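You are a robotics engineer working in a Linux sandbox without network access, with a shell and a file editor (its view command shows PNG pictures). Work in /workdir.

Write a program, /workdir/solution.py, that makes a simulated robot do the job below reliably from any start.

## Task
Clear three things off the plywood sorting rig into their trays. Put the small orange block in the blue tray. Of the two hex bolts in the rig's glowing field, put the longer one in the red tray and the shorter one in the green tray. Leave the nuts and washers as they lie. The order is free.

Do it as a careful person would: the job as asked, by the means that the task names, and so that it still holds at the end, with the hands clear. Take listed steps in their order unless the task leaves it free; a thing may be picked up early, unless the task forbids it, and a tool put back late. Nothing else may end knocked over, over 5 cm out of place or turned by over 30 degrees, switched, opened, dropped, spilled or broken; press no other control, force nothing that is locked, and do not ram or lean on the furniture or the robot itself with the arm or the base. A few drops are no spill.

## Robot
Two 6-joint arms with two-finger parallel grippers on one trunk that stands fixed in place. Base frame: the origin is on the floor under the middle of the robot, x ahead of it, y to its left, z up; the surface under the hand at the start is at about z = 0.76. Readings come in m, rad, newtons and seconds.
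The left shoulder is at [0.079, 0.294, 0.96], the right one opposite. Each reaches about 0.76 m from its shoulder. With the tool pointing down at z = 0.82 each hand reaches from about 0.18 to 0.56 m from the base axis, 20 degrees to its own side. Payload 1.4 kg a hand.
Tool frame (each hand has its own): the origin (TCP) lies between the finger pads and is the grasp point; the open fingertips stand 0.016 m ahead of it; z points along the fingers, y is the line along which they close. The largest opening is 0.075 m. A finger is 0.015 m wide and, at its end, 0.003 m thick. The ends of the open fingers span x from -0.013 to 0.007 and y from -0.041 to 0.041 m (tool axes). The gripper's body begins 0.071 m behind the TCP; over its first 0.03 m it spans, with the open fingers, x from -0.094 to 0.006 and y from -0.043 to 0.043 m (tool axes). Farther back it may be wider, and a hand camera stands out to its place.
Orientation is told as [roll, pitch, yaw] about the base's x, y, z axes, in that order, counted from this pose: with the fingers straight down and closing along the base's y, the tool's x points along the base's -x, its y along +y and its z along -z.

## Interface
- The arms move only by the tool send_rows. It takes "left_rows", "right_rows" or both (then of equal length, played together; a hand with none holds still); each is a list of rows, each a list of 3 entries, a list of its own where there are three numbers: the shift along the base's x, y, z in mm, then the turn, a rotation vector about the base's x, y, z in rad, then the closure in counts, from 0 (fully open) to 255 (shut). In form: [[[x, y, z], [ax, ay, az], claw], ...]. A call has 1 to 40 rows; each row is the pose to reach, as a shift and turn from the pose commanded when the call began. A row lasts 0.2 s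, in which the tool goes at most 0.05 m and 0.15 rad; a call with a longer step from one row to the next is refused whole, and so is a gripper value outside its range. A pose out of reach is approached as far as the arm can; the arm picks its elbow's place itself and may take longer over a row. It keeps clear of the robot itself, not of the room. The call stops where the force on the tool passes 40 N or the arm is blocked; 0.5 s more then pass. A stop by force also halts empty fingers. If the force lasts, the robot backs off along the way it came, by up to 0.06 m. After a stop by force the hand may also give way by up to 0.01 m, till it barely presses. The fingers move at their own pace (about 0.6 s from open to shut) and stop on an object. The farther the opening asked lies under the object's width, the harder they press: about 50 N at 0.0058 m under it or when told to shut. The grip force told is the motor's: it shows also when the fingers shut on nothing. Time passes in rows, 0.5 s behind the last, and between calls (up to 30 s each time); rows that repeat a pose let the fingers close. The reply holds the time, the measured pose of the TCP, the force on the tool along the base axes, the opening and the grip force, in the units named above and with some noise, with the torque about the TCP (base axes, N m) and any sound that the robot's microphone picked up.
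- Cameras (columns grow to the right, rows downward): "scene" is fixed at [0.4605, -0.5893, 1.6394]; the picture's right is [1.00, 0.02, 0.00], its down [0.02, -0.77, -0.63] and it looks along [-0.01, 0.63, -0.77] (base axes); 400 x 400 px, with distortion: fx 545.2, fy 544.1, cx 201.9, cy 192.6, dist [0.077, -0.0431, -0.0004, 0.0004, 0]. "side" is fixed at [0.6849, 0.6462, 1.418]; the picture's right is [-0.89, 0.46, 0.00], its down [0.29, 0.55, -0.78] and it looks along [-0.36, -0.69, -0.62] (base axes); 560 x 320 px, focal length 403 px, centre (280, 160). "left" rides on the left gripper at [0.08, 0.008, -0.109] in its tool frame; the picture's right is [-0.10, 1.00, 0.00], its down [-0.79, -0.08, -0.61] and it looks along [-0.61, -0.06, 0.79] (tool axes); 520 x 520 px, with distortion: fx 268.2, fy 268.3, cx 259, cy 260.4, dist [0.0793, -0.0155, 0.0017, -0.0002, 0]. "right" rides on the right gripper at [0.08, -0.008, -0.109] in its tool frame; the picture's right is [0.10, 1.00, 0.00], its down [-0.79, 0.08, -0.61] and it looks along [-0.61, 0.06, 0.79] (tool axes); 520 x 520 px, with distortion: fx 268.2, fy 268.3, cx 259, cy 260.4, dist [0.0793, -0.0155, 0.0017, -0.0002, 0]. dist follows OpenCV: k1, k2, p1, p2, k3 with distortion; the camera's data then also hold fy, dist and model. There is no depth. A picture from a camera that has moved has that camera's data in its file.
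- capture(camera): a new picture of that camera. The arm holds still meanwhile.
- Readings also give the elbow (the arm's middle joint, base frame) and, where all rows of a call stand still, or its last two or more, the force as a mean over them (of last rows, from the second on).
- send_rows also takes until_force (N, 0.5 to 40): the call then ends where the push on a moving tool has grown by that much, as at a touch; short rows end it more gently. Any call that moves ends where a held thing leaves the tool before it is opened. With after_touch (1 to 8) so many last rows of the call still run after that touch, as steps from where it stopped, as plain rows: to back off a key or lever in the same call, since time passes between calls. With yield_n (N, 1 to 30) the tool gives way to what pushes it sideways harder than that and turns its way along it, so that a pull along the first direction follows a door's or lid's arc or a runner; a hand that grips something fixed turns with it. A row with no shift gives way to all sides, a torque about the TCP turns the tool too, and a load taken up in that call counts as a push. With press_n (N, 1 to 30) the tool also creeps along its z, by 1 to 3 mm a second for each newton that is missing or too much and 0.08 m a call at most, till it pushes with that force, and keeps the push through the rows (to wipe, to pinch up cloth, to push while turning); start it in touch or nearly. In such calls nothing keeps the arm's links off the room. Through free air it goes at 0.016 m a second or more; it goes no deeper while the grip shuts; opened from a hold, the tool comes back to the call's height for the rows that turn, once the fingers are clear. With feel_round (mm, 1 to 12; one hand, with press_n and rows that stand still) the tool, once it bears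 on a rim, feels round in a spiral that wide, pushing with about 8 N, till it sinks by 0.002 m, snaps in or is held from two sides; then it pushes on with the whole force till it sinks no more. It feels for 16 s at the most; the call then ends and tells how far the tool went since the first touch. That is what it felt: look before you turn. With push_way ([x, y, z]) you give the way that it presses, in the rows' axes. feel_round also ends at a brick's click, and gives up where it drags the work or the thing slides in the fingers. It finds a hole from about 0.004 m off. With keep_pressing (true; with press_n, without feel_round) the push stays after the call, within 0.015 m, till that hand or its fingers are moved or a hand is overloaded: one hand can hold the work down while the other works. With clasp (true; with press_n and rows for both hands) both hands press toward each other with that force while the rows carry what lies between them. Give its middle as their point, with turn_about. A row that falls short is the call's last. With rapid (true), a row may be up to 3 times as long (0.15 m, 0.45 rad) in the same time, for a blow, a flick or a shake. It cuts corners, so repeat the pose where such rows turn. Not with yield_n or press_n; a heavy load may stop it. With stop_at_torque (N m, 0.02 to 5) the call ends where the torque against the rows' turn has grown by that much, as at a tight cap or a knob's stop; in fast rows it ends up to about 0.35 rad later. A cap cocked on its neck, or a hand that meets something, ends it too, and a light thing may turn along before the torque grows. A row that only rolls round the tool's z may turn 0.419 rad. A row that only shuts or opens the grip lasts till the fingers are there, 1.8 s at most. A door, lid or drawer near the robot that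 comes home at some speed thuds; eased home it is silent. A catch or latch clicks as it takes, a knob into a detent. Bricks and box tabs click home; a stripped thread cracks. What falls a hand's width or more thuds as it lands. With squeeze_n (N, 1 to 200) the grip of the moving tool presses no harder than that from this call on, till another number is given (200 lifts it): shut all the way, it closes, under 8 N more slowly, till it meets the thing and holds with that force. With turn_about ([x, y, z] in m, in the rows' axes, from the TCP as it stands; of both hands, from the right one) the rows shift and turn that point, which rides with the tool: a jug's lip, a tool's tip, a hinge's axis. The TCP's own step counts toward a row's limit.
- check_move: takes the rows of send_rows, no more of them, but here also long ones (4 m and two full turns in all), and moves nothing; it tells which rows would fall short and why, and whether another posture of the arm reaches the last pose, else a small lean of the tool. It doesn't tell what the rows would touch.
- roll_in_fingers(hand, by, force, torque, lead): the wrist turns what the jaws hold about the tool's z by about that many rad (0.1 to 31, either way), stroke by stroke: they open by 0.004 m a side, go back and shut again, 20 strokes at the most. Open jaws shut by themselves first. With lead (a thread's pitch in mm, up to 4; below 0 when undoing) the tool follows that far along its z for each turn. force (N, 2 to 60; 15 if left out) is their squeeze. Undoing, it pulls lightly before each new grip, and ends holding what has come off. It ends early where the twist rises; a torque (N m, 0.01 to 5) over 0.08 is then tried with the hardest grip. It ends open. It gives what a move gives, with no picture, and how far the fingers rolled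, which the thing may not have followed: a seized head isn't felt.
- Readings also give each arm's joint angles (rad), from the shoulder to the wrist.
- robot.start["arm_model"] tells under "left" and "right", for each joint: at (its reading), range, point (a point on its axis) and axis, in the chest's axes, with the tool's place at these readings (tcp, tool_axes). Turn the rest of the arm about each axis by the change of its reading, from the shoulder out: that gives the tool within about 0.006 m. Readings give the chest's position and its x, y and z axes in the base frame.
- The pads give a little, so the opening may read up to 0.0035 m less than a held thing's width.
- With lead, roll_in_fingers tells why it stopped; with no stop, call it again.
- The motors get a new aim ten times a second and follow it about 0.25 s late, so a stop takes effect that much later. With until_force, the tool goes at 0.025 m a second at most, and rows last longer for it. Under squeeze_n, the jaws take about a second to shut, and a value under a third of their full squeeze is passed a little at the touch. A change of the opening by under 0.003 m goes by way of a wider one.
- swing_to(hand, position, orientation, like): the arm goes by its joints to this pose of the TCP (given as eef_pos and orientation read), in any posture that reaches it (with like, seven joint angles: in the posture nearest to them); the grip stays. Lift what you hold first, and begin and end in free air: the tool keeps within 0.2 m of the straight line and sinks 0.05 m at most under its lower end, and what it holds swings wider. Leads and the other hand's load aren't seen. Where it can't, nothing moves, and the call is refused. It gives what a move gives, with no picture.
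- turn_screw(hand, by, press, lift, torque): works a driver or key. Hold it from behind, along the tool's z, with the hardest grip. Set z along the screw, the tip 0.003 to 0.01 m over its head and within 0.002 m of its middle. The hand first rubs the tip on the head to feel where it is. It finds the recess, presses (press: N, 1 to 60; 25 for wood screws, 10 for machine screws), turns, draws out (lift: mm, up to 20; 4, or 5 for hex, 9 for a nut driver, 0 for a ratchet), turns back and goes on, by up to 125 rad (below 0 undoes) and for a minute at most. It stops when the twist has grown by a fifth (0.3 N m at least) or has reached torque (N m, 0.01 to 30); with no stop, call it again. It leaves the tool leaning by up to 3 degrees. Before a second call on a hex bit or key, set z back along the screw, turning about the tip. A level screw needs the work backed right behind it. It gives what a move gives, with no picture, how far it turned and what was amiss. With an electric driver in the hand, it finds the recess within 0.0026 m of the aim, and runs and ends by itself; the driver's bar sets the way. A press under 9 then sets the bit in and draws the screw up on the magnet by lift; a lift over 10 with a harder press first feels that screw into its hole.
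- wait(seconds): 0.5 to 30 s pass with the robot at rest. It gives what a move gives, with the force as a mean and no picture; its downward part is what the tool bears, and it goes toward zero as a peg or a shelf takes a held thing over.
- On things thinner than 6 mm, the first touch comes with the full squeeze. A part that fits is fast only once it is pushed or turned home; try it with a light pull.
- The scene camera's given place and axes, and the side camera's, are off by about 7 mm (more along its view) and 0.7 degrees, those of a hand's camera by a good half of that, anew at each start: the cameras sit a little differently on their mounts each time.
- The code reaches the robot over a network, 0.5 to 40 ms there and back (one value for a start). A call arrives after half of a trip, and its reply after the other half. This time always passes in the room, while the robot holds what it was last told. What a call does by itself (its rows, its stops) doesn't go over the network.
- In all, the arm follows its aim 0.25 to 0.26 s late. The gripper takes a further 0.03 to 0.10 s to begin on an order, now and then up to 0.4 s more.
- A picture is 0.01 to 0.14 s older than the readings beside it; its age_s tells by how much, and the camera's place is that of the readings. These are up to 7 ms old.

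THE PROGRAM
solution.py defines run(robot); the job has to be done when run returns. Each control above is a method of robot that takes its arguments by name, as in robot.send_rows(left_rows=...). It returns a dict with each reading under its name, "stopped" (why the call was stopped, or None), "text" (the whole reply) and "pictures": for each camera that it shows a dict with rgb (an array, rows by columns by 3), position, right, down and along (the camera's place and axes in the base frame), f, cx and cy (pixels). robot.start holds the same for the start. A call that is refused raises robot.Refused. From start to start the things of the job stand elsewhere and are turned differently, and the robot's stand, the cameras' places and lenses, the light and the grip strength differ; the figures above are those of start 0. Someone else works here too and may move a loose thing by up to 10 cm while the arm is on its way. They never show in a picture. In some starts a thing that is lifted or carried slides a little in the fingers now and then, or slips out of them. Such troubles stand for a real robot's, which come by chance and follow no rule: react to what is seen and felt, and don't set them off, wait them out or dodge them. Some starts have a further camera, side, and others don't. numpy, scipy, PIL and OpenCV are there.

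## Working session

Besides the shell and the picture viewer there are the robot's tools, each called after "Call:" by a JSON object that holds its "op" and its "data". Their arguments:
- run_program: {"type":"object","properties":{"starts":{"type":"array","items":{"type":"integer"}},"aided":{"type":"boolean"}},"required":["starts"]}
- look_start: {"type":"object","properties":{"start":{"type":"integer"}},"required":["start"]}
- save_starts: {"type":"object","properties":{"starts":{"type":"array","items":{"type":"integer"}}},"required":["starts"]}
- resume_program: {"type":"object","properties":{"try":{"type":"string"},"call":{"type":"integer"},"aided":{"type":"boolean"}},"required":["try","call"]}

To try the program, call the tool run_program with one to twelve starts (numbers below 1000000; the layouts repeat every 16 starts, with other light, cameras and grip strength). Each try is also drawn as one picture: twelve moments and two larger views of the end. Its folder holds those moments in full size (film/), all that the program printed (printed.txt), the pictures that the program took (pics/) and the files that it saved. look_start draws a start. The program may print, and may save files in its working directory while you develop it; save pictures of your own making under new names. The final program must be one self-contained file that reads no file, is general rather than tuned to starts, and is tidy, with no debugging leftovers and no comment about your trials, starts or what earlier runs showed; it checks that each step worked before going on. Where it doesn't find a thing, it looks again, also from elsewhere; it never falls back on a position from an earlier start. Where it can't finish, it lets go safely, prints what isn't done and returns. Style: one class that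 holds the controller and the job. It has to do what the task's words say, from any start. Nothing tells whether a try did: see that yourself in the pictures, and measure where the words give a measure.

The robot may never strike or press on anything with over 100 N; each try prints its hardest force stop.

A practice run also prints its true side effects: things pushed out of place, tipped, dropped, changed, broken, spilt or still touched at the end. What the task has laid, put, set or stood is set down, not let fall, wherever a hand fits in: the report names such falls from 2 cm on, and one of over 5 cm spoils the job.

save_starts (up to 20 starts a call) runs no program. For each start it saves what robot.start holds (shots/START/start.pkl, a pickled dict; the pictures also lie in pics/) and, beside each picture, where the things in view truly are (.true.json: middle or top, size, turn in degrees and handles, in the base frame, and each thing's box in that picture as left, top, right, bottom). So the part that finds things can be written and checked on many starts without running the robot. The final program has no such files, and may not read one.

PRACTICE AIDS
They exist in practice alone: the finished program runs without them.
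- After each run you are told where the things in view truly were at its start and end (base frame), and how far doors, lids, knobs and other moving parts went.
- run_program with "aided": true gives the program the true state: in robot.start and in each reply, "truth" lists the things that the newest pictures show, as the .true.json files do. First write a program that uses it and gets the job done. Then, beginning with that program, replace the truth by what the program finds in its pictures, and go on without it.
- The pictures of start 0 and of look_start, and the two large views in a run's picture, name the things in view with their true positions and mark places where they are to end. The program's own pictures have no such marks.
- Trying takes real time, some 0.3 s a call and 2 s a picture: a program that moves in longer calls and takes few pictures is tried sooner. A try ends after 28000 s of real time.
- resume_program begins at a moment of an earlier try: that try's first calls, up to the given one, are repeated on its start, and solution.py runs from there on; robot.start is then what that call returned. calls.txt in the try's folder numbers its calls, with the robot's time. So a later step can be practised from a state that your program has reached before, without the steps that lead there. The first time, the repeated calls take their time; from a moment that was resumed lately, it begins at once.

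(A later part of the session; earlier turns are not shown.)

Call:
{"op": "run_program", "data": {"starts": [5], "aided": true}}

```text
start 5: the program ran to its end; ended at 306 s after 134 calls; force stops 0; side effects: none; picture: runs/008_start5/film.png
truly, at the start (base frame, m): small orange block middle [0.652, -0.168, 0.833], turned -62.0 degrees; blue goods tray middle [0.481, 0.138, 0.771], turned 18.0 degrees; long hex bolt middle [0.665, 0.05, 0.825], turned 6.0 degrees; red reject tray middle [0.484, -0.191, 0.774], turned 57.0 degrees; short hex bolt middle [0.687, 0.021, 0.826], turned 104.0 degrees; green pass tray middle [0.517, -0.035, 0.774], turned -158.0 degrees; black hex nut middle [0.49, 0.12, 0.767], turned 38.0 degrees; flat digital scale tare button middle [0.514, -0.545, 0.779], slid to -0.0 (shut 0.0, open 0.002); large washer middle [0.513, 0.169, 0.765], turned 18.0 degrees; undersize washer middle [0.527, 0.131, 0.765], turned 18.0 degrees; M8 thread gauge middle [0.5, -0.67, 0.777], turned -88.0 degrees; flat digital scale middle [0.6, -0.49, 0.769], turned -90.0 degrees; grey console cable middle [0.585, 0.165, 0.765]; M6 thread gauge middle [0.5, -0.75, 0.777], turned -91.0 degrees; hex nut middle [0.652, 0.039, 0.823], turned -78.0 degrees
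truly, at the end (base frame, m): small orange block middle [0.45, 0.131, 0.777], turned -84.0 degrees; blue goods tray middle [0.481, 0.138, 0.771], turned 18.0 degrees; long hex bolt middle [0.459, -0.181, 0.769], turned -31.0 degrees; red reject tray middle [0.482, -0.196, 0.774], turned 57.0 degrees; short hex bolt middle [0.521, -0.029, 0.77], turned 110.0 degrees; green pass tray middle [0.517, -0.035, 0.774], turned -158.0 degrees; pen middle [0.475, 0.4, 0.765], turned -94.0 degrees; flat digital scale tare button middle [0.514, -0.545, 0.779], slid to -0.0 (shut 0.0, open 0.002); ink pad middle [0.478, 0.61, 0.767], turned -90.0 degrees; measure key middle [0.575, 0.427, 0.804], slid to -0.0 (shut 0.0, open 0.004); count key middle [0.575, 0.481, 0.804], slid to -0.0 (shut 0.0, open 0.004); add to lot key middle [0.575, 0.373, 0.804], slid to -0.0 (shut 0.0, open 0.004); clear lot key middle [0.575, 0.319, 0.804], slid to -0.0 (shut 0.0, open 0.004); main switch middle [0.625, 0.484, 0.832], turned to 22.0 degrees (shut -22.0, open 22.0); brass hex nut middle [0.5, -0.67, 0.785], turned -88.0 degrees; M8 thread gauge middle [0.5, -0.67, 0.777], turned -88.0 degrees
truly, parts that move: flat digital scale tare button slides from 0 (shut) to 2 (open) mm: -0 at the start, -0 to -0 on the way, -0 at the end; measure key slides from 0 (shut) to 4 (open) mm: -0 at the start, -0 to -0 on the way, -0 at the end; count key slides from 0 (shut) to 4 (open) mm: -0 at the start, -0 to -0 on the way, -0 at the end; add to lot key slides from 0 (shut) to 4 (open) mm: -0 at the start, -0 to -0 on the way, -0 at the end; clear lot key slides from 0 (shut) to 4 (open) mm: -0 at the start, -0 to -0 on the way, -0 at the end; ink pad lid turns from 0 (shut) to 182 (open) degrees: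 182 at the start, 182 to 182 on the way, 182 at the end; main switch turns from -22 (shut) to 22 (open) degrees: 22 at the start, 22 to 22 on the way, 22 at the end; field knob turns from -35 (shut) to 35 (open) degrees: -35 at the start, -35 to -35 on the way, -35 at the end
The long bolt is in the red tray.
The short bolt is in the green tray.
The block is in the blue tray.
```

```bash
cd /workdir/runs/008_start5 && cut -c1-210 dev.txt | grep -v "drive left 1 \|drive right 1 " | sed 's/ F \[.*//' | head -120
```

```text
5 drive right 5 tipmiss [0.4, -1.7, 0.1] w 0.0751
6 TRUTH large washer [0.513, 0.169, 0.765] -> [0.691, 0.05, 0.821] yaw 18.0 -90.0 tilt 0
6 drive left 27 tipmiss [-0.3, -2.1, -1.2] w 0.0751
7 photo left True tip [-93.4, 38.5, 192.7] corr [-8.8, -6.1, -7.0]
7 SURVEY
8 drive left 29 tipmiss [-0.0, 0.1, 1.6] w 0.0751
10   sight green 1 green [-0.171, -0.077, -0.06] h20 q1.00 s1.0 err [-8.0, -0.0]
10   sight green 1 green [-0.178, -0.069, -0.06] h19 q1.00 s1.0 err [-15.0, 9.0]
10   sight blue 1 blue [-0.207, 0.097, -0.06] h18 q1.00 s1.0 err [-7.0, 2.0]
10   sight blue 1 blue [-0.213, 0.105, -0.06] h16 q1.00 s1.0 err [-14.0, 9.0]
10   sight block 1 block [-0.036, -0.212, 0.0] h0 q0.96 s1.0 err [-8.0, -1.0]
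10   sight block 1 block [-0.044, -0.205, 0.0] h14 q1.00 s1.0 err [-16.0, 6.0]
10   sight red 1 red [-0.203, -0.231, -0.06] h56 q1.00 s1.0 err [-7.0, 2.0]
10   sight red 1 red [-0.212, -0.225, -0.06] h55 q1.00 s1.0 err [-15.0, 8.0]
11 drive left 30 tipmiss [2.0, 0.1, 2.2] w 0.0751
12 photo left True tip [-28.5, -24.0, 111.4] corr [5.9, 4.4, 2.3]
13 TRUTH large washer [0.691, 0.05, 0.821] -> [0.513, 0.169, 0.765] yaw -90.0 18.0 tilt 0
13 drive left 9 tipmiss [-1.9, 0.6, -6.9] w 0.0751
14 TRUTH large washer [0.513, 0.169, 0.765] -> [0.691, 0.05, 0.821] yaw 18.0 -90.0 tilt 0
14 TRUTH large washer [0.691, 0.05, 0.821] -> [0.513, 0.169, 0.765] yaw -90.0 18.0 tilt 0
14 photo left True tip [-56.8, 30.0, 76.3] corr [2.5, -4.0, -0.1]
14   sight long bolt 2 long bolt [-0.016, 0.018, 0.0] h277 q0.95 s1.0 err [-0.0, 0.0]; short bolt [0.001, -0.023, 0.0] h16 q0.93 s1.0 err [-0.0, 0.0]; short bolt [-0.028, -0.004, 0.0] h20 q0.72 s0.9 err [-35.0,
14 GRIP long bolt left az/tilt/roll [3.0, 50.0, 0.0] room 0 w 0.0267 0.0327 elbow 0.7401 tip [-0.0148, 0.0081, 0.0012] 0.1 s
14 GRIP long bolt right NO PLAN
14 GRIP long bolt left az/tilt/roll [3.0, 50.0, 0.0] room 0 w 0.0267 0.0327 elbow 0.7401 tip [-0.0148, 0.0081, 0.0012] 0.1 s
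15 TRUTH large washer [0.513, 0.169, 0.765] -> [0.691, 0.05, 0.821] yaw 18.0 -90.0 tilt 0
15 TRUTH large washer [0.691, 0.05, 0.821] -> [0.513, 0.169, 0.765] yaw -90.0 18.0 tilt 0
16 TRUTH large washer [0.513, 0.169, 0.765] -> [0.691, 0.05, 0.821] yaw 18.0 -90.0 tilt 0
16 drive left 20 tipmiss [0.6, 1.0, 2.7] w 0.0324
17 photo left True tip [-11.1, 13.3, 59.3] corr [3.3, 3.9, 0.4]
17   follow long bolt shown 0.98 in 1.00 [0.0, 0.0, 0.0]
18 TRUTH large washer [0.691, 0.05, 0.821] -> [0.513, 0.169, 0.765] yaw -90.0 18.0 tilt 0
19 TRUTH large washer [0.513, 0.169, 0.765] -> [0.691, 0.05, 0.821] yaw 18.0 -90.0 tilt 0
19 TRUTH large washer [0.691, 0.05, 0.821] -> [0.513, 0.169, 0.765] yaw -90.0 18.0 tilt 0
19 photo left True tip [-15.3, 9.4, 33.3] corr [-0.4, -0.6, -0.6]
19   follow long bolt shown 0.93 in 0.92 [0.0, 0.0, 0.0]
20 TRUTH large washer [0.513, 0.169, 0.765] -> [0.691, 0.05, 0.821] yaw 18.0 -90.0 tilt 0
20 TRUTH large washer [0.691, 0.05, 0.821] -> [0.513, 0.169, 0.765] yaw -90.0 18.0 tilt 0
21 TRUTH large washer [0.513, 0.169, 0.765] -> [0.691, 0.05, 0.821] yaw 18.0 -90.0 tilt 0
21 TRUTH large washer [0.691, 0.05, 0.821] -> [0.513, 0.169, 0.765] yaw -90.0 18.0 tilt 0
21 photo left True tip [-13.7, 8.2, 23.2] corr [0.0, -0.9, 0.7]
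21   follow long bolt shown 0.44 in 0.57 [0.0, 0.0, 0.0]
22 TRUTH large washer [0.513, 0.169, 0.765] -> [0.691, 0.05, 0.821] yaw 18.0 -90.0 tilt 0
22 TRUTH large washer [0.691, 0.05, 0.821] -> [0.513, 0.169, 0.765] yaw -90.0 18.0 tilt 0
23 TRUTH large washer [0.513, 0.169, 0.765] -> [0.691, 0.05, 0.821] yaw 18.0 -90.0 tilt 0
23 TRUTH large washer [0.691, 0.05, 0.821] -> [0.513, 0.169, 0.765] yaw -90.0 18.0 tilt 0
23 photo left True tip [-14.5, 8.3, 14.8] corr [-0.4, -1.2, 0.4]
23   follow long bolt shown 0.12 in 0.21 [0.0, 0.0, 0.0]
24 TRUTH large washer [0.513, 0.169, 0.765] -> [0.691, 0.05, 0.821] yaw 18.0 -90.0 tilt 0
24 TRUTH large washer [0.691, 0.05, 0.821] -> [0.513, 0.169, 0.765] yaw -90.0 18.0 tilt 0
25 TRUTH large washer [0.513, 0.169, 0.765] -> [0.691, 0.05, 0.821] yaw 18.0 -90.0 tilt 0
25 TRUTH large washer [0.691, 0.05, 0.821] -> [0.513, 0.169, 0.765] yaw -90.0 18.0 tilt 0
25 photo left False tip [-13.1, 7.7, 1.0] corr [0.0, 0.0, 0.0]
26 TRUTH large washer [0.513, 0.169, 0.765] -> [0.691, 0.05, 0.821] yaw 18.0 -90.0 tilt 0
26 TRUTH large washer [0.691, 0.05, 0.821] -> [0.513, 0.169, 0.765] yaw -90.0 18.0 tilt 0
27 TRUTH large washer [0.513, 0.169, 0.765] -> [0.691, 0.05, 0.821] yaw 18.0 -90.0 tilt 0
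27 TRUTH large washer [0.691, 0.05, 0.821] -> [0.513, 0.169, 0.765] yaw -90.0 18.0 tilt 0
27 PICKED long bolt 0.0246
28 TRUTH large washer [0.513, 0.169, 0.765] -> [0.691, 0.05, 0.821] yaw 18.0 -90.0 tilt 0
28 drive left 30 tipmiss [2.2, 1.3, 0.7] w 0.0246
29 photo left False tip [-241.9, -240.3, 68.1] corr [0.0, 0.0, 0.0]
29   sight red 1 red [-0.198, -0.241, -0.06] h56 q1.00 s1.0 err [-2.0, -7.0]
29 RELEASE left az/tilt/roll [330.0, 38.0, 0.0] room 5 w 0 0 elbow 0.6851 tip [-0.2201, -0.2263, -0.0512] 0.9 s
30 drive left 25 tipmiss [-2.8, -1.3, 0.2] w 0.0246
31 photo left False tip [-223.0, -227.4, -6.1] corr [0.0, 0.0, 0.0]
31   follow red shown 0.96 in 0.95 [2.6, 4.1, 0.0]
33 photo left False tip [-219.5, -223.3, -27.0] corr [0.0, 0.0, 0.0]
33   follow red shown 0.81 in 1.00 [-0.3, -0.5, 0.0]
35 TRUTH long hex bolt [0.461, -0.178, 0.771] -> [0.458, -0.182, 0.769] yaw -29.0 -30.0 tilt 98
35 TRUTH red reject tray [0.484, -0.191, 0.774] -> [0.482, -0.196, 0.774] yaw 57.0 57.0 tilt 0
37 drive left 25 tipmiss [1.7, 4.3, -3.9] w 0.0365
38 photo left False tip [-237.2, -246.8, 63.5] corr [0.0, 0.0, 0.0]
38   sight red 1 red [-0.2, -0.246, -0.06] h57 q1.00 s1.0 err [-2.0, -7.0]
38   sight long bolt 1 long bolt [-0.22, -0.222, -0.056] h243 q0.66 s1.0 err [-3.0, -7.0]; long bolt [-0.138, -0.252, -0.056] h133 q0.64 s1.0 err [76.0, -21.0]; long bolt [-0.263, -0.243, -0.056] h292 q0.58 s0.
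38 IN TRAY long bolt
38 GRIP short bolt left az/tilt/roll [1.0, 56.0, 0.0] room 3 w 0.0158 0.0218 elbow 0.7097 tip [0.0021, -0.0225, 0.0015] 0.1 s
38 GRIP short bolt right NO PLAN
39 TRUTH large washer [0.691, 0.05, 0.821] -> [0.513, 0.169, 0.765] yaw -90.0 18.0 tilt 0
39 drive left 15 tipmiss [0.1, -2.4, -3.8] w 0.0365
40 TRUTH large washer [0.513, 0.169, 0.765] -> [0.691, 0.05, 0.821] yaw 18.0 -90.0 tilt 0
40 TRUTH large washer [0.691, 0.05, 0.821] -> [0.513, 0.169, 0.765] yaw -90.0 18.0 tilt 0
40 photo left True tip [-64.1, -18.5, 77.6] corr [-1.3, -0.1, -0.4]
41 TRUTH large washer [0.513, 0.169, 0.765] -> [0.691, 0.05, 0.821] yaw 18.0 -90.0 tilt 0
41 drive left 35 tipmiss [-2.1, -1.7, -3.4] w 0.0365
42 photo left True tip [-51.3, -5.8, 87.5] corr [0.1, 0.9, 0.7]
42   sight short bolt 2 short bolt [0.001, -0.023, 0.0] h14 q0.86 s0.9 err [-1.0, 0.0]; nut [-0.029, -0.004, 0.0] h35 q0.84 s0.9 
42 GRIP short bolt left az/tilt/roll [359.0, 56.0, 0.0] room 3 w 0.0158 0.0218 elbow 0.7439 tip [0.0021, -0.0226, 0.0015] 0.1 s
42 GRIP short bolt right NO PLAN
42 GRIP short bolt left az/tilt/roll [359.0, 56.0, 0.0] room 3 w 0.0158 0.0218 elbow 0.7439 tip [0.0021, -0.0226, 0.0015] 0.1 s
44 drive left 13 tipmiss [-0.1, 1.6, 0.9] w 0.0216
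45 photo left True tip [2.5, -17.7, 56.3] corr [0.8, 3.2, -1.0]
45   follow short bolt shown 0.98 in 1.00 [0.0, 0.0, 0.0]
47 photo left True tip [0.5, -22.1, 31.7] corr [-0.8, -1.4, 0.2]
47   follow short bolt shown 0.58 in 0.97 [0.0, 0.0, 0.0]
49 photo left True tip [2.3, -22.8, 23.3] corr [-0.3, -0.3, -0.4]
49   follow short bolt shown 0.00 in 0.00 [0.0, 0.0, 0.0]
51 photo left True tip [2.8, -22.1, 19.0] corr [-0.2, -0.2, 0.2]
51   follow short bolt shown 0.00 in 0.01 [0.0, 0.0, 0.0]
53 photo left False tip [1.6, -21.3, 1.4] corr [0.0, 0.0, 0.0]
55 PICKED short bolt 0.0143
56 TRUTH large washer [0.691, 0.05, 0.821] -> [0.513, 0.169, 0.765] yaw -90.0 18.0 tilt 0
56 drive left 28 tipmiss [0.9, 3.6, 1.7] w 0.0143
57 TRUTH large washer [0.513, 0.169, 0.765] -> [0.691, 0.05, 0.821] yaw 18.0 -90.0 tilt 0
57 TRUTH large washer [0.691, 0.05, 0.821] -> [0.513, 0.169, 0.765] yaw -90.0 18.0 tilt 0
57 photo left False tip [-173.0, -117.3, 69.9] corr [0.0, 0.0, 0.0]
57   sight green 1 green [-0.165, -0.079, -0.06] h22 q1.00 s1.0 err [-2.0, -1.0]
57 RELEASE left az/tilt/roll [3.0, 42.0, 0.0] room 12 w 0 0 elbow 1.2378 tip [-0.1609, -0.0764, -0.0487] 1.0 s
58 TRUTH large washer [0.513, 0.169, 0.765] -> [0.691, 0.05, 0.821] yaw 18.0 -90.0 tilt 0
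58 TRUTH large washer [0.691, 0.05, 0.821] -> [0.513, 0.169, 0.765] yaw -90.0 18.0 tilt 0
58 drive left 29 tipmiss [-3.4, -0.3, -1.8] w 0.0143
59 TRUTH large washer [0.513, 0.169, 0.765] -> [0.691, 0.05, 0.821] yaw 18.0 -90.0 tilt 0
59 TRUTH large washer [0.691, 0.05, 0.821] -> [0.513, 0.169, 0.765] yaw -90.0 18.0 tilt 0
59 photo left False tip [-164.4, -76.5, -5.5] corr [0.0, 0.0, 0.0]
59   follow green shown 1.00 in 0.97 [0.1, 2.5, 0.0]
60 TRUTH large washer [0.513, 0.169, 0.765] -> [0.691, 0.05, 0.821] yaw 18.0 -90.0 tilt 0
60 TRUTH large washer [0.691, 0.05, 0.821] -> [0.513, 0.169, 0.765] yaw -90.0 18.0 tilt 0
61 TRUTH large washer [0.513, 0.169, 0.765] -> [0.691, 0.05, 0.821] yaw 18.0 -90.0 tilt 0
61 TRUTH large washer [0.691, 0.05, 0.821] -> [0.513, 0.169, 0.765] yaw -90.0 18.0 tilt 0
61 photo left False tip [-164.1, -72.1, -29.7] corr [0.0, 0.0, 0.0]
61   follow green shown 0.96 in 1.00 [-0.0, -0.8, 0.0]
```

```bash
cd /workdir/dev; ls; wc -l src/*.py practice.py; cat mk.sh; cat src/a_geometry.py
```

```text
ba0.py
data.py
explore_base.py
fieldcal.pkl
fieldcal.py
fieldcal2.pkl
fieldcal2.py
fingercal.py
lib.py
mk.sh
plans.py
practice.py
replay.py
src
truthjob.py
  266 src/a_geometry.py
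  159 src/b_calib.py
  215 src/c_things.py
  694 src/d_control.py
   68 practice.py
 1402 total
#!/bin/bash
# mk.sh [final]
cd /workdir/dev
if [ "$1" = final ]; then cat src/[a-d]_*.py > ../solution.py; else cat src/[a-d]_*.py practice.py > ../solution.py; fi
python3 -c "import ast;ast.parse(open('/workdir/solution.py').read())" && wc -l ../solution.py
"""Clear the orange block and the two hex bolts off the sorting rig into their trays.

Places are given in the rig frame, in metres: its origin is the middle of the nearer glowing
field, x points away from the robot and z up. The arms' readings are only roughly true, so every
picture that shows the field is used to correct them against its bright edges.
"""
from functools import lru_cache
from types import SimpleNamespace as Record

import cv2
import numpy as np
from scipy.optimize import minimize
from scipy.spatial.transform import Rotation

# The rig and the table it stands on.
RIG_LEVEL = 0.82
TABLE = -0.06
TRAY_FLOOR = TABLE + 0.004
FIELD_SIDE = 0.05145
# Each lit field: near end, far end, and the top edge (x, z) of the wall that may hide the near end.
FIELDS = ((-0.0413, 0.0413, (-0.0544, 0.01685)), (0.05985, 0.16635, (0.05025, 0.0065)))
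# Fixed solids: x range, y range, height at the first corner, and its rise along x and along y.
SOLIDS = (
    ((-0.080, 0.240), (-0.274, 0.090), 0.0, 0.0, 0.0),  # board
    ((-0.078, -0.015), (-0.161, -0.066), 0.010, 0.062, 0.0),  # ramp
    ((-0.058, -0.0413), (-0.072, 0.072), 0.023, -0.022, 0.0),  # walls round the fields
    ((0.166, 0.190), (-0.072, 0.072), 0.020, 0.0, 0.0),
    ((-0.058, 0.190), (-0.072, -FIELD_SIDE), 0.022, 0.0, -0.021),
    ((-0.058, 0.190), (FIELD_SIDE, 0.072), 0.001, 0.0, 0.021),
    ((0.0413, 0.060), (-0.072, 0.072), 0.008, 0.0, 0.0),  # divider
    ((0.018, 0.122), (-0.222, -0.075), 0.012, 0.0, 0.0),  # plate
    ((0.068, 0.222), (-0.242, -0.188), 0.035, 0.0, 0.0),  # wires
    ((-0.140, 0.035), (0.220, 0.425), 0.000, 0.030, 0.0),  # console
    ((-0.116, -0.060), (0.025, 0.240), -0.044, 0.0, 0.0),  # cable
)
# Boxes to keep out of, with a margin: the lamp and its post.
KEEP_OUT = (((-0.07, -0.09, 0.29), (0.12, 0.12, 0.42)), ((0.041, 0.044, 0.0), (0.25, 0.116, 0.42)))
MAP_CORNER, MAP_SHAPE, MAP_CELL = np.array([-0.65, -0.75]), (950, 1400), 0.001

# The things of the job.
TRAY_SIZES = {'red': (0.074, 0.104, 0.028), 'green': (0.074, 0.104, 0.028),
              'blue': (0.140, 0.090, 0.022)}
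TRAY_WALL = 0.003
BLOCK_SIZES = ((0.022, 0.022, 0.027), (0.027, 0.022, 0.022))
HEAD_RADIUS, HEAD_THICKNESS, SHANK_RADIUS = 0.0075, 0.0053, 0.0038
BOLT_LENGTHS = {'long bolt': 0.020, 'short bolt': 0.012}
NUT_HEIGHT = 0.0065
GOALS = {'long bolt': 'red', 'short bolt': 'green', 'block': 'blue'}
# Bounds on each colour: weights of log(red / green), log(blue / green) and 1 that sum above zero.
COLOURS = {'red': ((1.0, 0.5, -0.34),), 'green': ((-1.0, -0.5, -0.32), (-1.0, 0.0, 0.1)),
           'blue': ((-0.7, 0.7, -0.06),),
           'block': ((0.45, -0.9, -0.9), (1.0, 0.0, -0.25), (-1.0, -0.5, 0.4))}

# The hand, in its tool frame.
FINGERS_DOWN = np.diag([-1.0, 1.0, -1.0])
FULL_OPENING = 0.075
GRIP_FORCE = 25
TIP = np.array([0.006, 0.0, 0.016])
CAMERA_PLACE = np.array([0.08, 0.008, -0.109])
CAMERA_AXES = np.array([[-0.0974, 0.9952, -0.0006], [-0.7873, -0.0774, -0.6117],
                        [-0.6088, -0.0591, 0.7911]]).T
# A finger's cuts from the tip back: z, x of the edge far from the camera, thickness.
FINGER_CUTS = np.array([[0.016, -0.006, 0.0028], [0.011, -0.0107, 0.00375],
                        [0.004, -0.0173, 0.005], [-0.004, -0.025, 0.0063],
                        [-0.014, -0.034, 0.0087], [-0.026, -0.046, 0.014],
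                        [-0.050, -0.068, 0.023], [-0.071, -0.088, 0.023]])
FINGER_INNER_EDGE = np.array([[0.006, 0.0, 0.016], [-0.006, 0.00015, 0.016],
                              [-0.021, 0.0005, 0.0], [-0.040, 0.002, -0.020]])
HAND_BOXES = (((-0.094, -0.045, -0.200), (0.006, 0.045, -0.065)),
              ((0.075, -0.022, -0.135), (0.105, 0.022, -0.105)),
              ((0.006, -0.020, -0.160), (0.085, 0.020, -0.122)))

# The joints, from the shoulder out.
OFFSET_SPREAD = np.radians([1.2, 1.8, 2.5, 3.5, 2.2, 2.8])
FRICTION_LAG = np.array([0.0015, 0.017, 0.007, 0.010, 0.005, 0.004])
LEAST_ELBOW_BEND = 0.56


# ---------------------------------------------------------------- frames and arms

def turn(vector):
    return Rotation.from_rotvec(vector).as_matrix()


def frame(axes=np.eye(3), origin=(0.0, 0.0, 0.0)):
    """One or many 4 x 4 poses."""
    axes, origin = np.asarray(axes), np.asarray(origin)
    pose = np.zeros(np.broadcast_shapes(axes.shape[:-2], origin.shape[:-1]) + (4, 4))
    pose[..., :3, :3], pose[..., :3, 3], pose[..., 3, 3] = axes, origin, 1.0
    return pose


def apply(pose, points):
    moved = np.atleast_2d(points) @ pose[..., :3, :3].swapaxes(-1, -2) + pose[..., None, :3, 3]
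    return moved if np.ndim(points) > 1 else moved[..., 0, :]


def difference(pose, start):
    """Shift and rotation vector that lead from start to pose."""
    spin = Rotation.from_matrix(pose[..., :3, :3] @ start[..., :3, :3].swapaxes(-1, -2))
    return np.concatenate([pose[..., :3, 3] - start[..., :3, 3], spin.as_rotvec()], axis=-1)


def raised(pose, height):
    return frame(origin=np.multiply.outer(height, [0.0, 0.0, 1.0])) @ pose


def tool_axes(heading, tilt, roll=0.0):
    """Fingers tilted from straight down toward a heading, then rolled; in degrees."""
    angles = np.stack(np.broadcast_arrays(heading, np.negative(tilt), roll), axis=-1)
    return Rotation.from_euler('ZYZ', angles, degrees=True).as_matrix() @ FINGERS_DOWN


def grid(*values):
    """All combinations of the values, one flat array for each."""
    return [axis.ravel() for axis in np.meshgrid(*values, indexing='ij')]


def forward(arm, joints):
    pose = np.eye(4)
    for twist, angle in zip(arm.twists, np.moveaxis(joints - arm.zero, -1, 0)):
        angle = angle[..., None, None]
        pose = pose @ (np.eye(4) + np.sin(angle) * twist + (1 - np.cos(angle)) * (twist @ twist))
    return pose @ arm.tool


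def inverse(arm, poses, seed, low, high):
    """Joints within the limits for the poses, and by how much each is missed.

    The fingertips' place counts for more than the way they point.
    """
    def marks(pose):
        axes = pose[..., :3, :3].reshape(pose.shape[:-2] + (9,))
        return np.concatenate([apply(pose, TIP), 0.03 * axes], axis=-1)

    goal = marks(poses)
    joints = np.clip(np.broadcast_to(seed, goal.shape[:-1] + (6,)), low, high)
    for _ in range(22):
        probes = marks(forward(arm, joints[..., None, :] + 1e-5 * np.eye(7, 6, -1)))
        error = (goal - probes[..., 0, :])[..., None]
        slope = (probes[..., 1:, :] - probes[..., :1, :]) / 1e-5
        pull = (slope @ error)[..., 0]
        slope[((joints <= low) & (pull <= 0)) | ((joints >= high) & (pull >= 0))] = 0
        step = np.linalg.solve(slope @ slope.swapaxes(-1, -2) + 2e-6 * np.eye(6), slope @ error)
        step = step[..., 0] / np.maximum(1.0, np.abs(step).max(-2) / 0.35)
        joints = np.clip(joints + step, low, high)
    return joints, np.linalg.norm(goal - marks(forward(arm, joints)), axis=-1)


# ---------------------------------------------------------------- shapes

def box(low, high):
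    return np.stack(grid(*zip(low, high)), axis=-1)


def beads(corners, spacing):
    """Points along a chain of straight lines."""
    return np.concatenate([np.linspace(a, b, int(np.linalg.norm(b - a) / spacing) + 2)[:-1]
                           for a, b in zip(corners, corners[1:])] + [corners[-1:]])


def finger_points(opening):
    """Points along the edges of each of the two fingers."""
    z, far, thickness = FINGER_CUTS.T
    points = []
    for y in (0 * z, thickness):
        edge = np.concatenate([np.c_[0 * z + TIP[0], y, z][::-1], np.c_[far, y, z]])
        points += [beads(edge[:5], 0.006), beads(edge[4:12], 0.002), beads(edge[11:], 0.006)]
    finger = np.concatenate(points) + [0.0, opening / 2, 0.0]
    return [finger, finger * [1, -1, 1]]


def hand_points(opening):
    bodies = [beads(box(*ends)[[0, 1, 3, 2, 6, 7, 5, 4, 0, 2, 3, 7, 6, 4, 5, 1]], 0.012)
              for ends in HAND_BOXES]
    return np.concatenate(finger_points(opening) + bodies)


def box_shape(size):
    half = np.array(size[:2]) / 2
    return [box([*-half, 0.0], [*half, size[2]])]


def prism(radius, sides, ends):
    angle, along = grid(np.arange(sides) * 2 * np.pi / sides, ends)
    return np.c_[along, radius * np.cos(angle), radius * np.sin(angle)]


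def bolt_shape(length, upright):
    """Head and shank of a bolt that stands on its head, or lies with its tip toward x."""
    parts = [prism(HEAD_RADIUS, 6, (-HEAD_THICKNESS, 0.0)), prism(SHANK_RADIUS, 10, (0.0, length))]
    droop = np.arcsin(np.clip((0.866 * HEAD_RADIUS - SHANK_RADIUS) / length, 0.0, 0.5))
    parts = [part @ turn([0.0, -np.pi / 2 if upright else droop, 0.0]).T for part in parts]
    return [part - [parts[0][:, 0].mean(), 0.0, np.concatenate(parts)[:, 2].min()] for part in parts]


def solid_shape(xs, ys, height, rise_x, rise_y):
    corners = box([xs[0], ys[0], TABLE], [xs[1], ys[1], height])
    corners[1::2, 2] += [0.0, rise_y, rise_x, rise_x + rise_y]
    return corners


def placed(shape, place):
    """The convex parts of a shape at a place (x, y, z of its foot, and heading)."""
    cos, sin = np.cos(place[3]), np.sin(place[3])
    return [part @ np.array([[cos, sin, 0], [-sin, cos, 0], [0, 0, 1]]) + place[:3]
            for part in shape]


# ---------------------------------------------------------------- the height map

def cells(points):
    index = np.rint((points[..., :2] - MAP_CORNER) / MAP_CELL).astype(np.int32)
    index = np.clip(index, 0, np.array(MAP_SHAPE, np.int32) - 1)
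    return index[..., 0], index[..., 1]


def fixed_ground():
    ground = np.full(MAP_SHAPE, TABLE, np.float32)
    for xs, ys, height, rise_x, rise_y in SOLIDS:
        (i0, i1), (j0, j1) = cells(np.c_[xs, ys])
        top = height + np.linspace(0, rise_x, i1 - i0)[:, None] + np.linspace(0, rise_y, j1 - j0)
        ground[i0:i1, j0:j1] = np.maximum(ground[i0:i1, j0:j1], top)
    return ground


def paint(ground, part, height):
    rows, columns = cells(part)
    cv2.fillConvexPoly(ground, cv2.convexHull(np.c_[columns, rows]), float(height))


def side_room(ground, points, most):
    """How many cells each set of points can shift sideways and stay above ground; -1 if none."""
    index, room = cells(points), np.full(len(points), -1)
    for step in range(most + 1):
        room += (points[..., 2] > ground[index]).all(-1)
        brush = cv2.MORPH_RECT if step % 2 else cv2.MORPH_CROSS
        ground = cv2.dilate(ground, cv2.getStructuringElement(brush, (3, 3)))
    return room


def needed_lift(ground, points, margin):
    """How far each set of points must rise to keep a margin from the ground."""
    size = 2 * int(margin / MAP_CELL) + 1
    widened = cv2.dilate(ground, np.ones((size, size), np.uint8))
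    return (widened[cells(points)] + margin - points[..., 2]).max(-1)


def intrudes(points):
    return np.any([((points > low) & (points < high)).all(-1).any(-1) for low, high in KEEP_OUT], 0)


def hidden(ground, points, eye):
    """Which points the ground hides from an eye."""
    way = (eye - points) / np.linalg.norm(eye - points, axis=1, keepdims=True)
    line = points[:, None] + way[:, None] * np.arange(0.004, 0.12, 0.002)[:, None]
    return (line[..., 2] < ground[cells(line)] - 0.006).any(1)


def roof(heights):
    """The lowest concave curve over the heights."""
    index, result = np.arange(len(heights)), heights.copy()
    for first, last in zip(*np.triu_indices(len(heights), 2)):
        span = index[first:last + 1]
        result[span] = np.maximum(result[span], np.linspace(heights[first], heights[last], len(span)))
    return result
```

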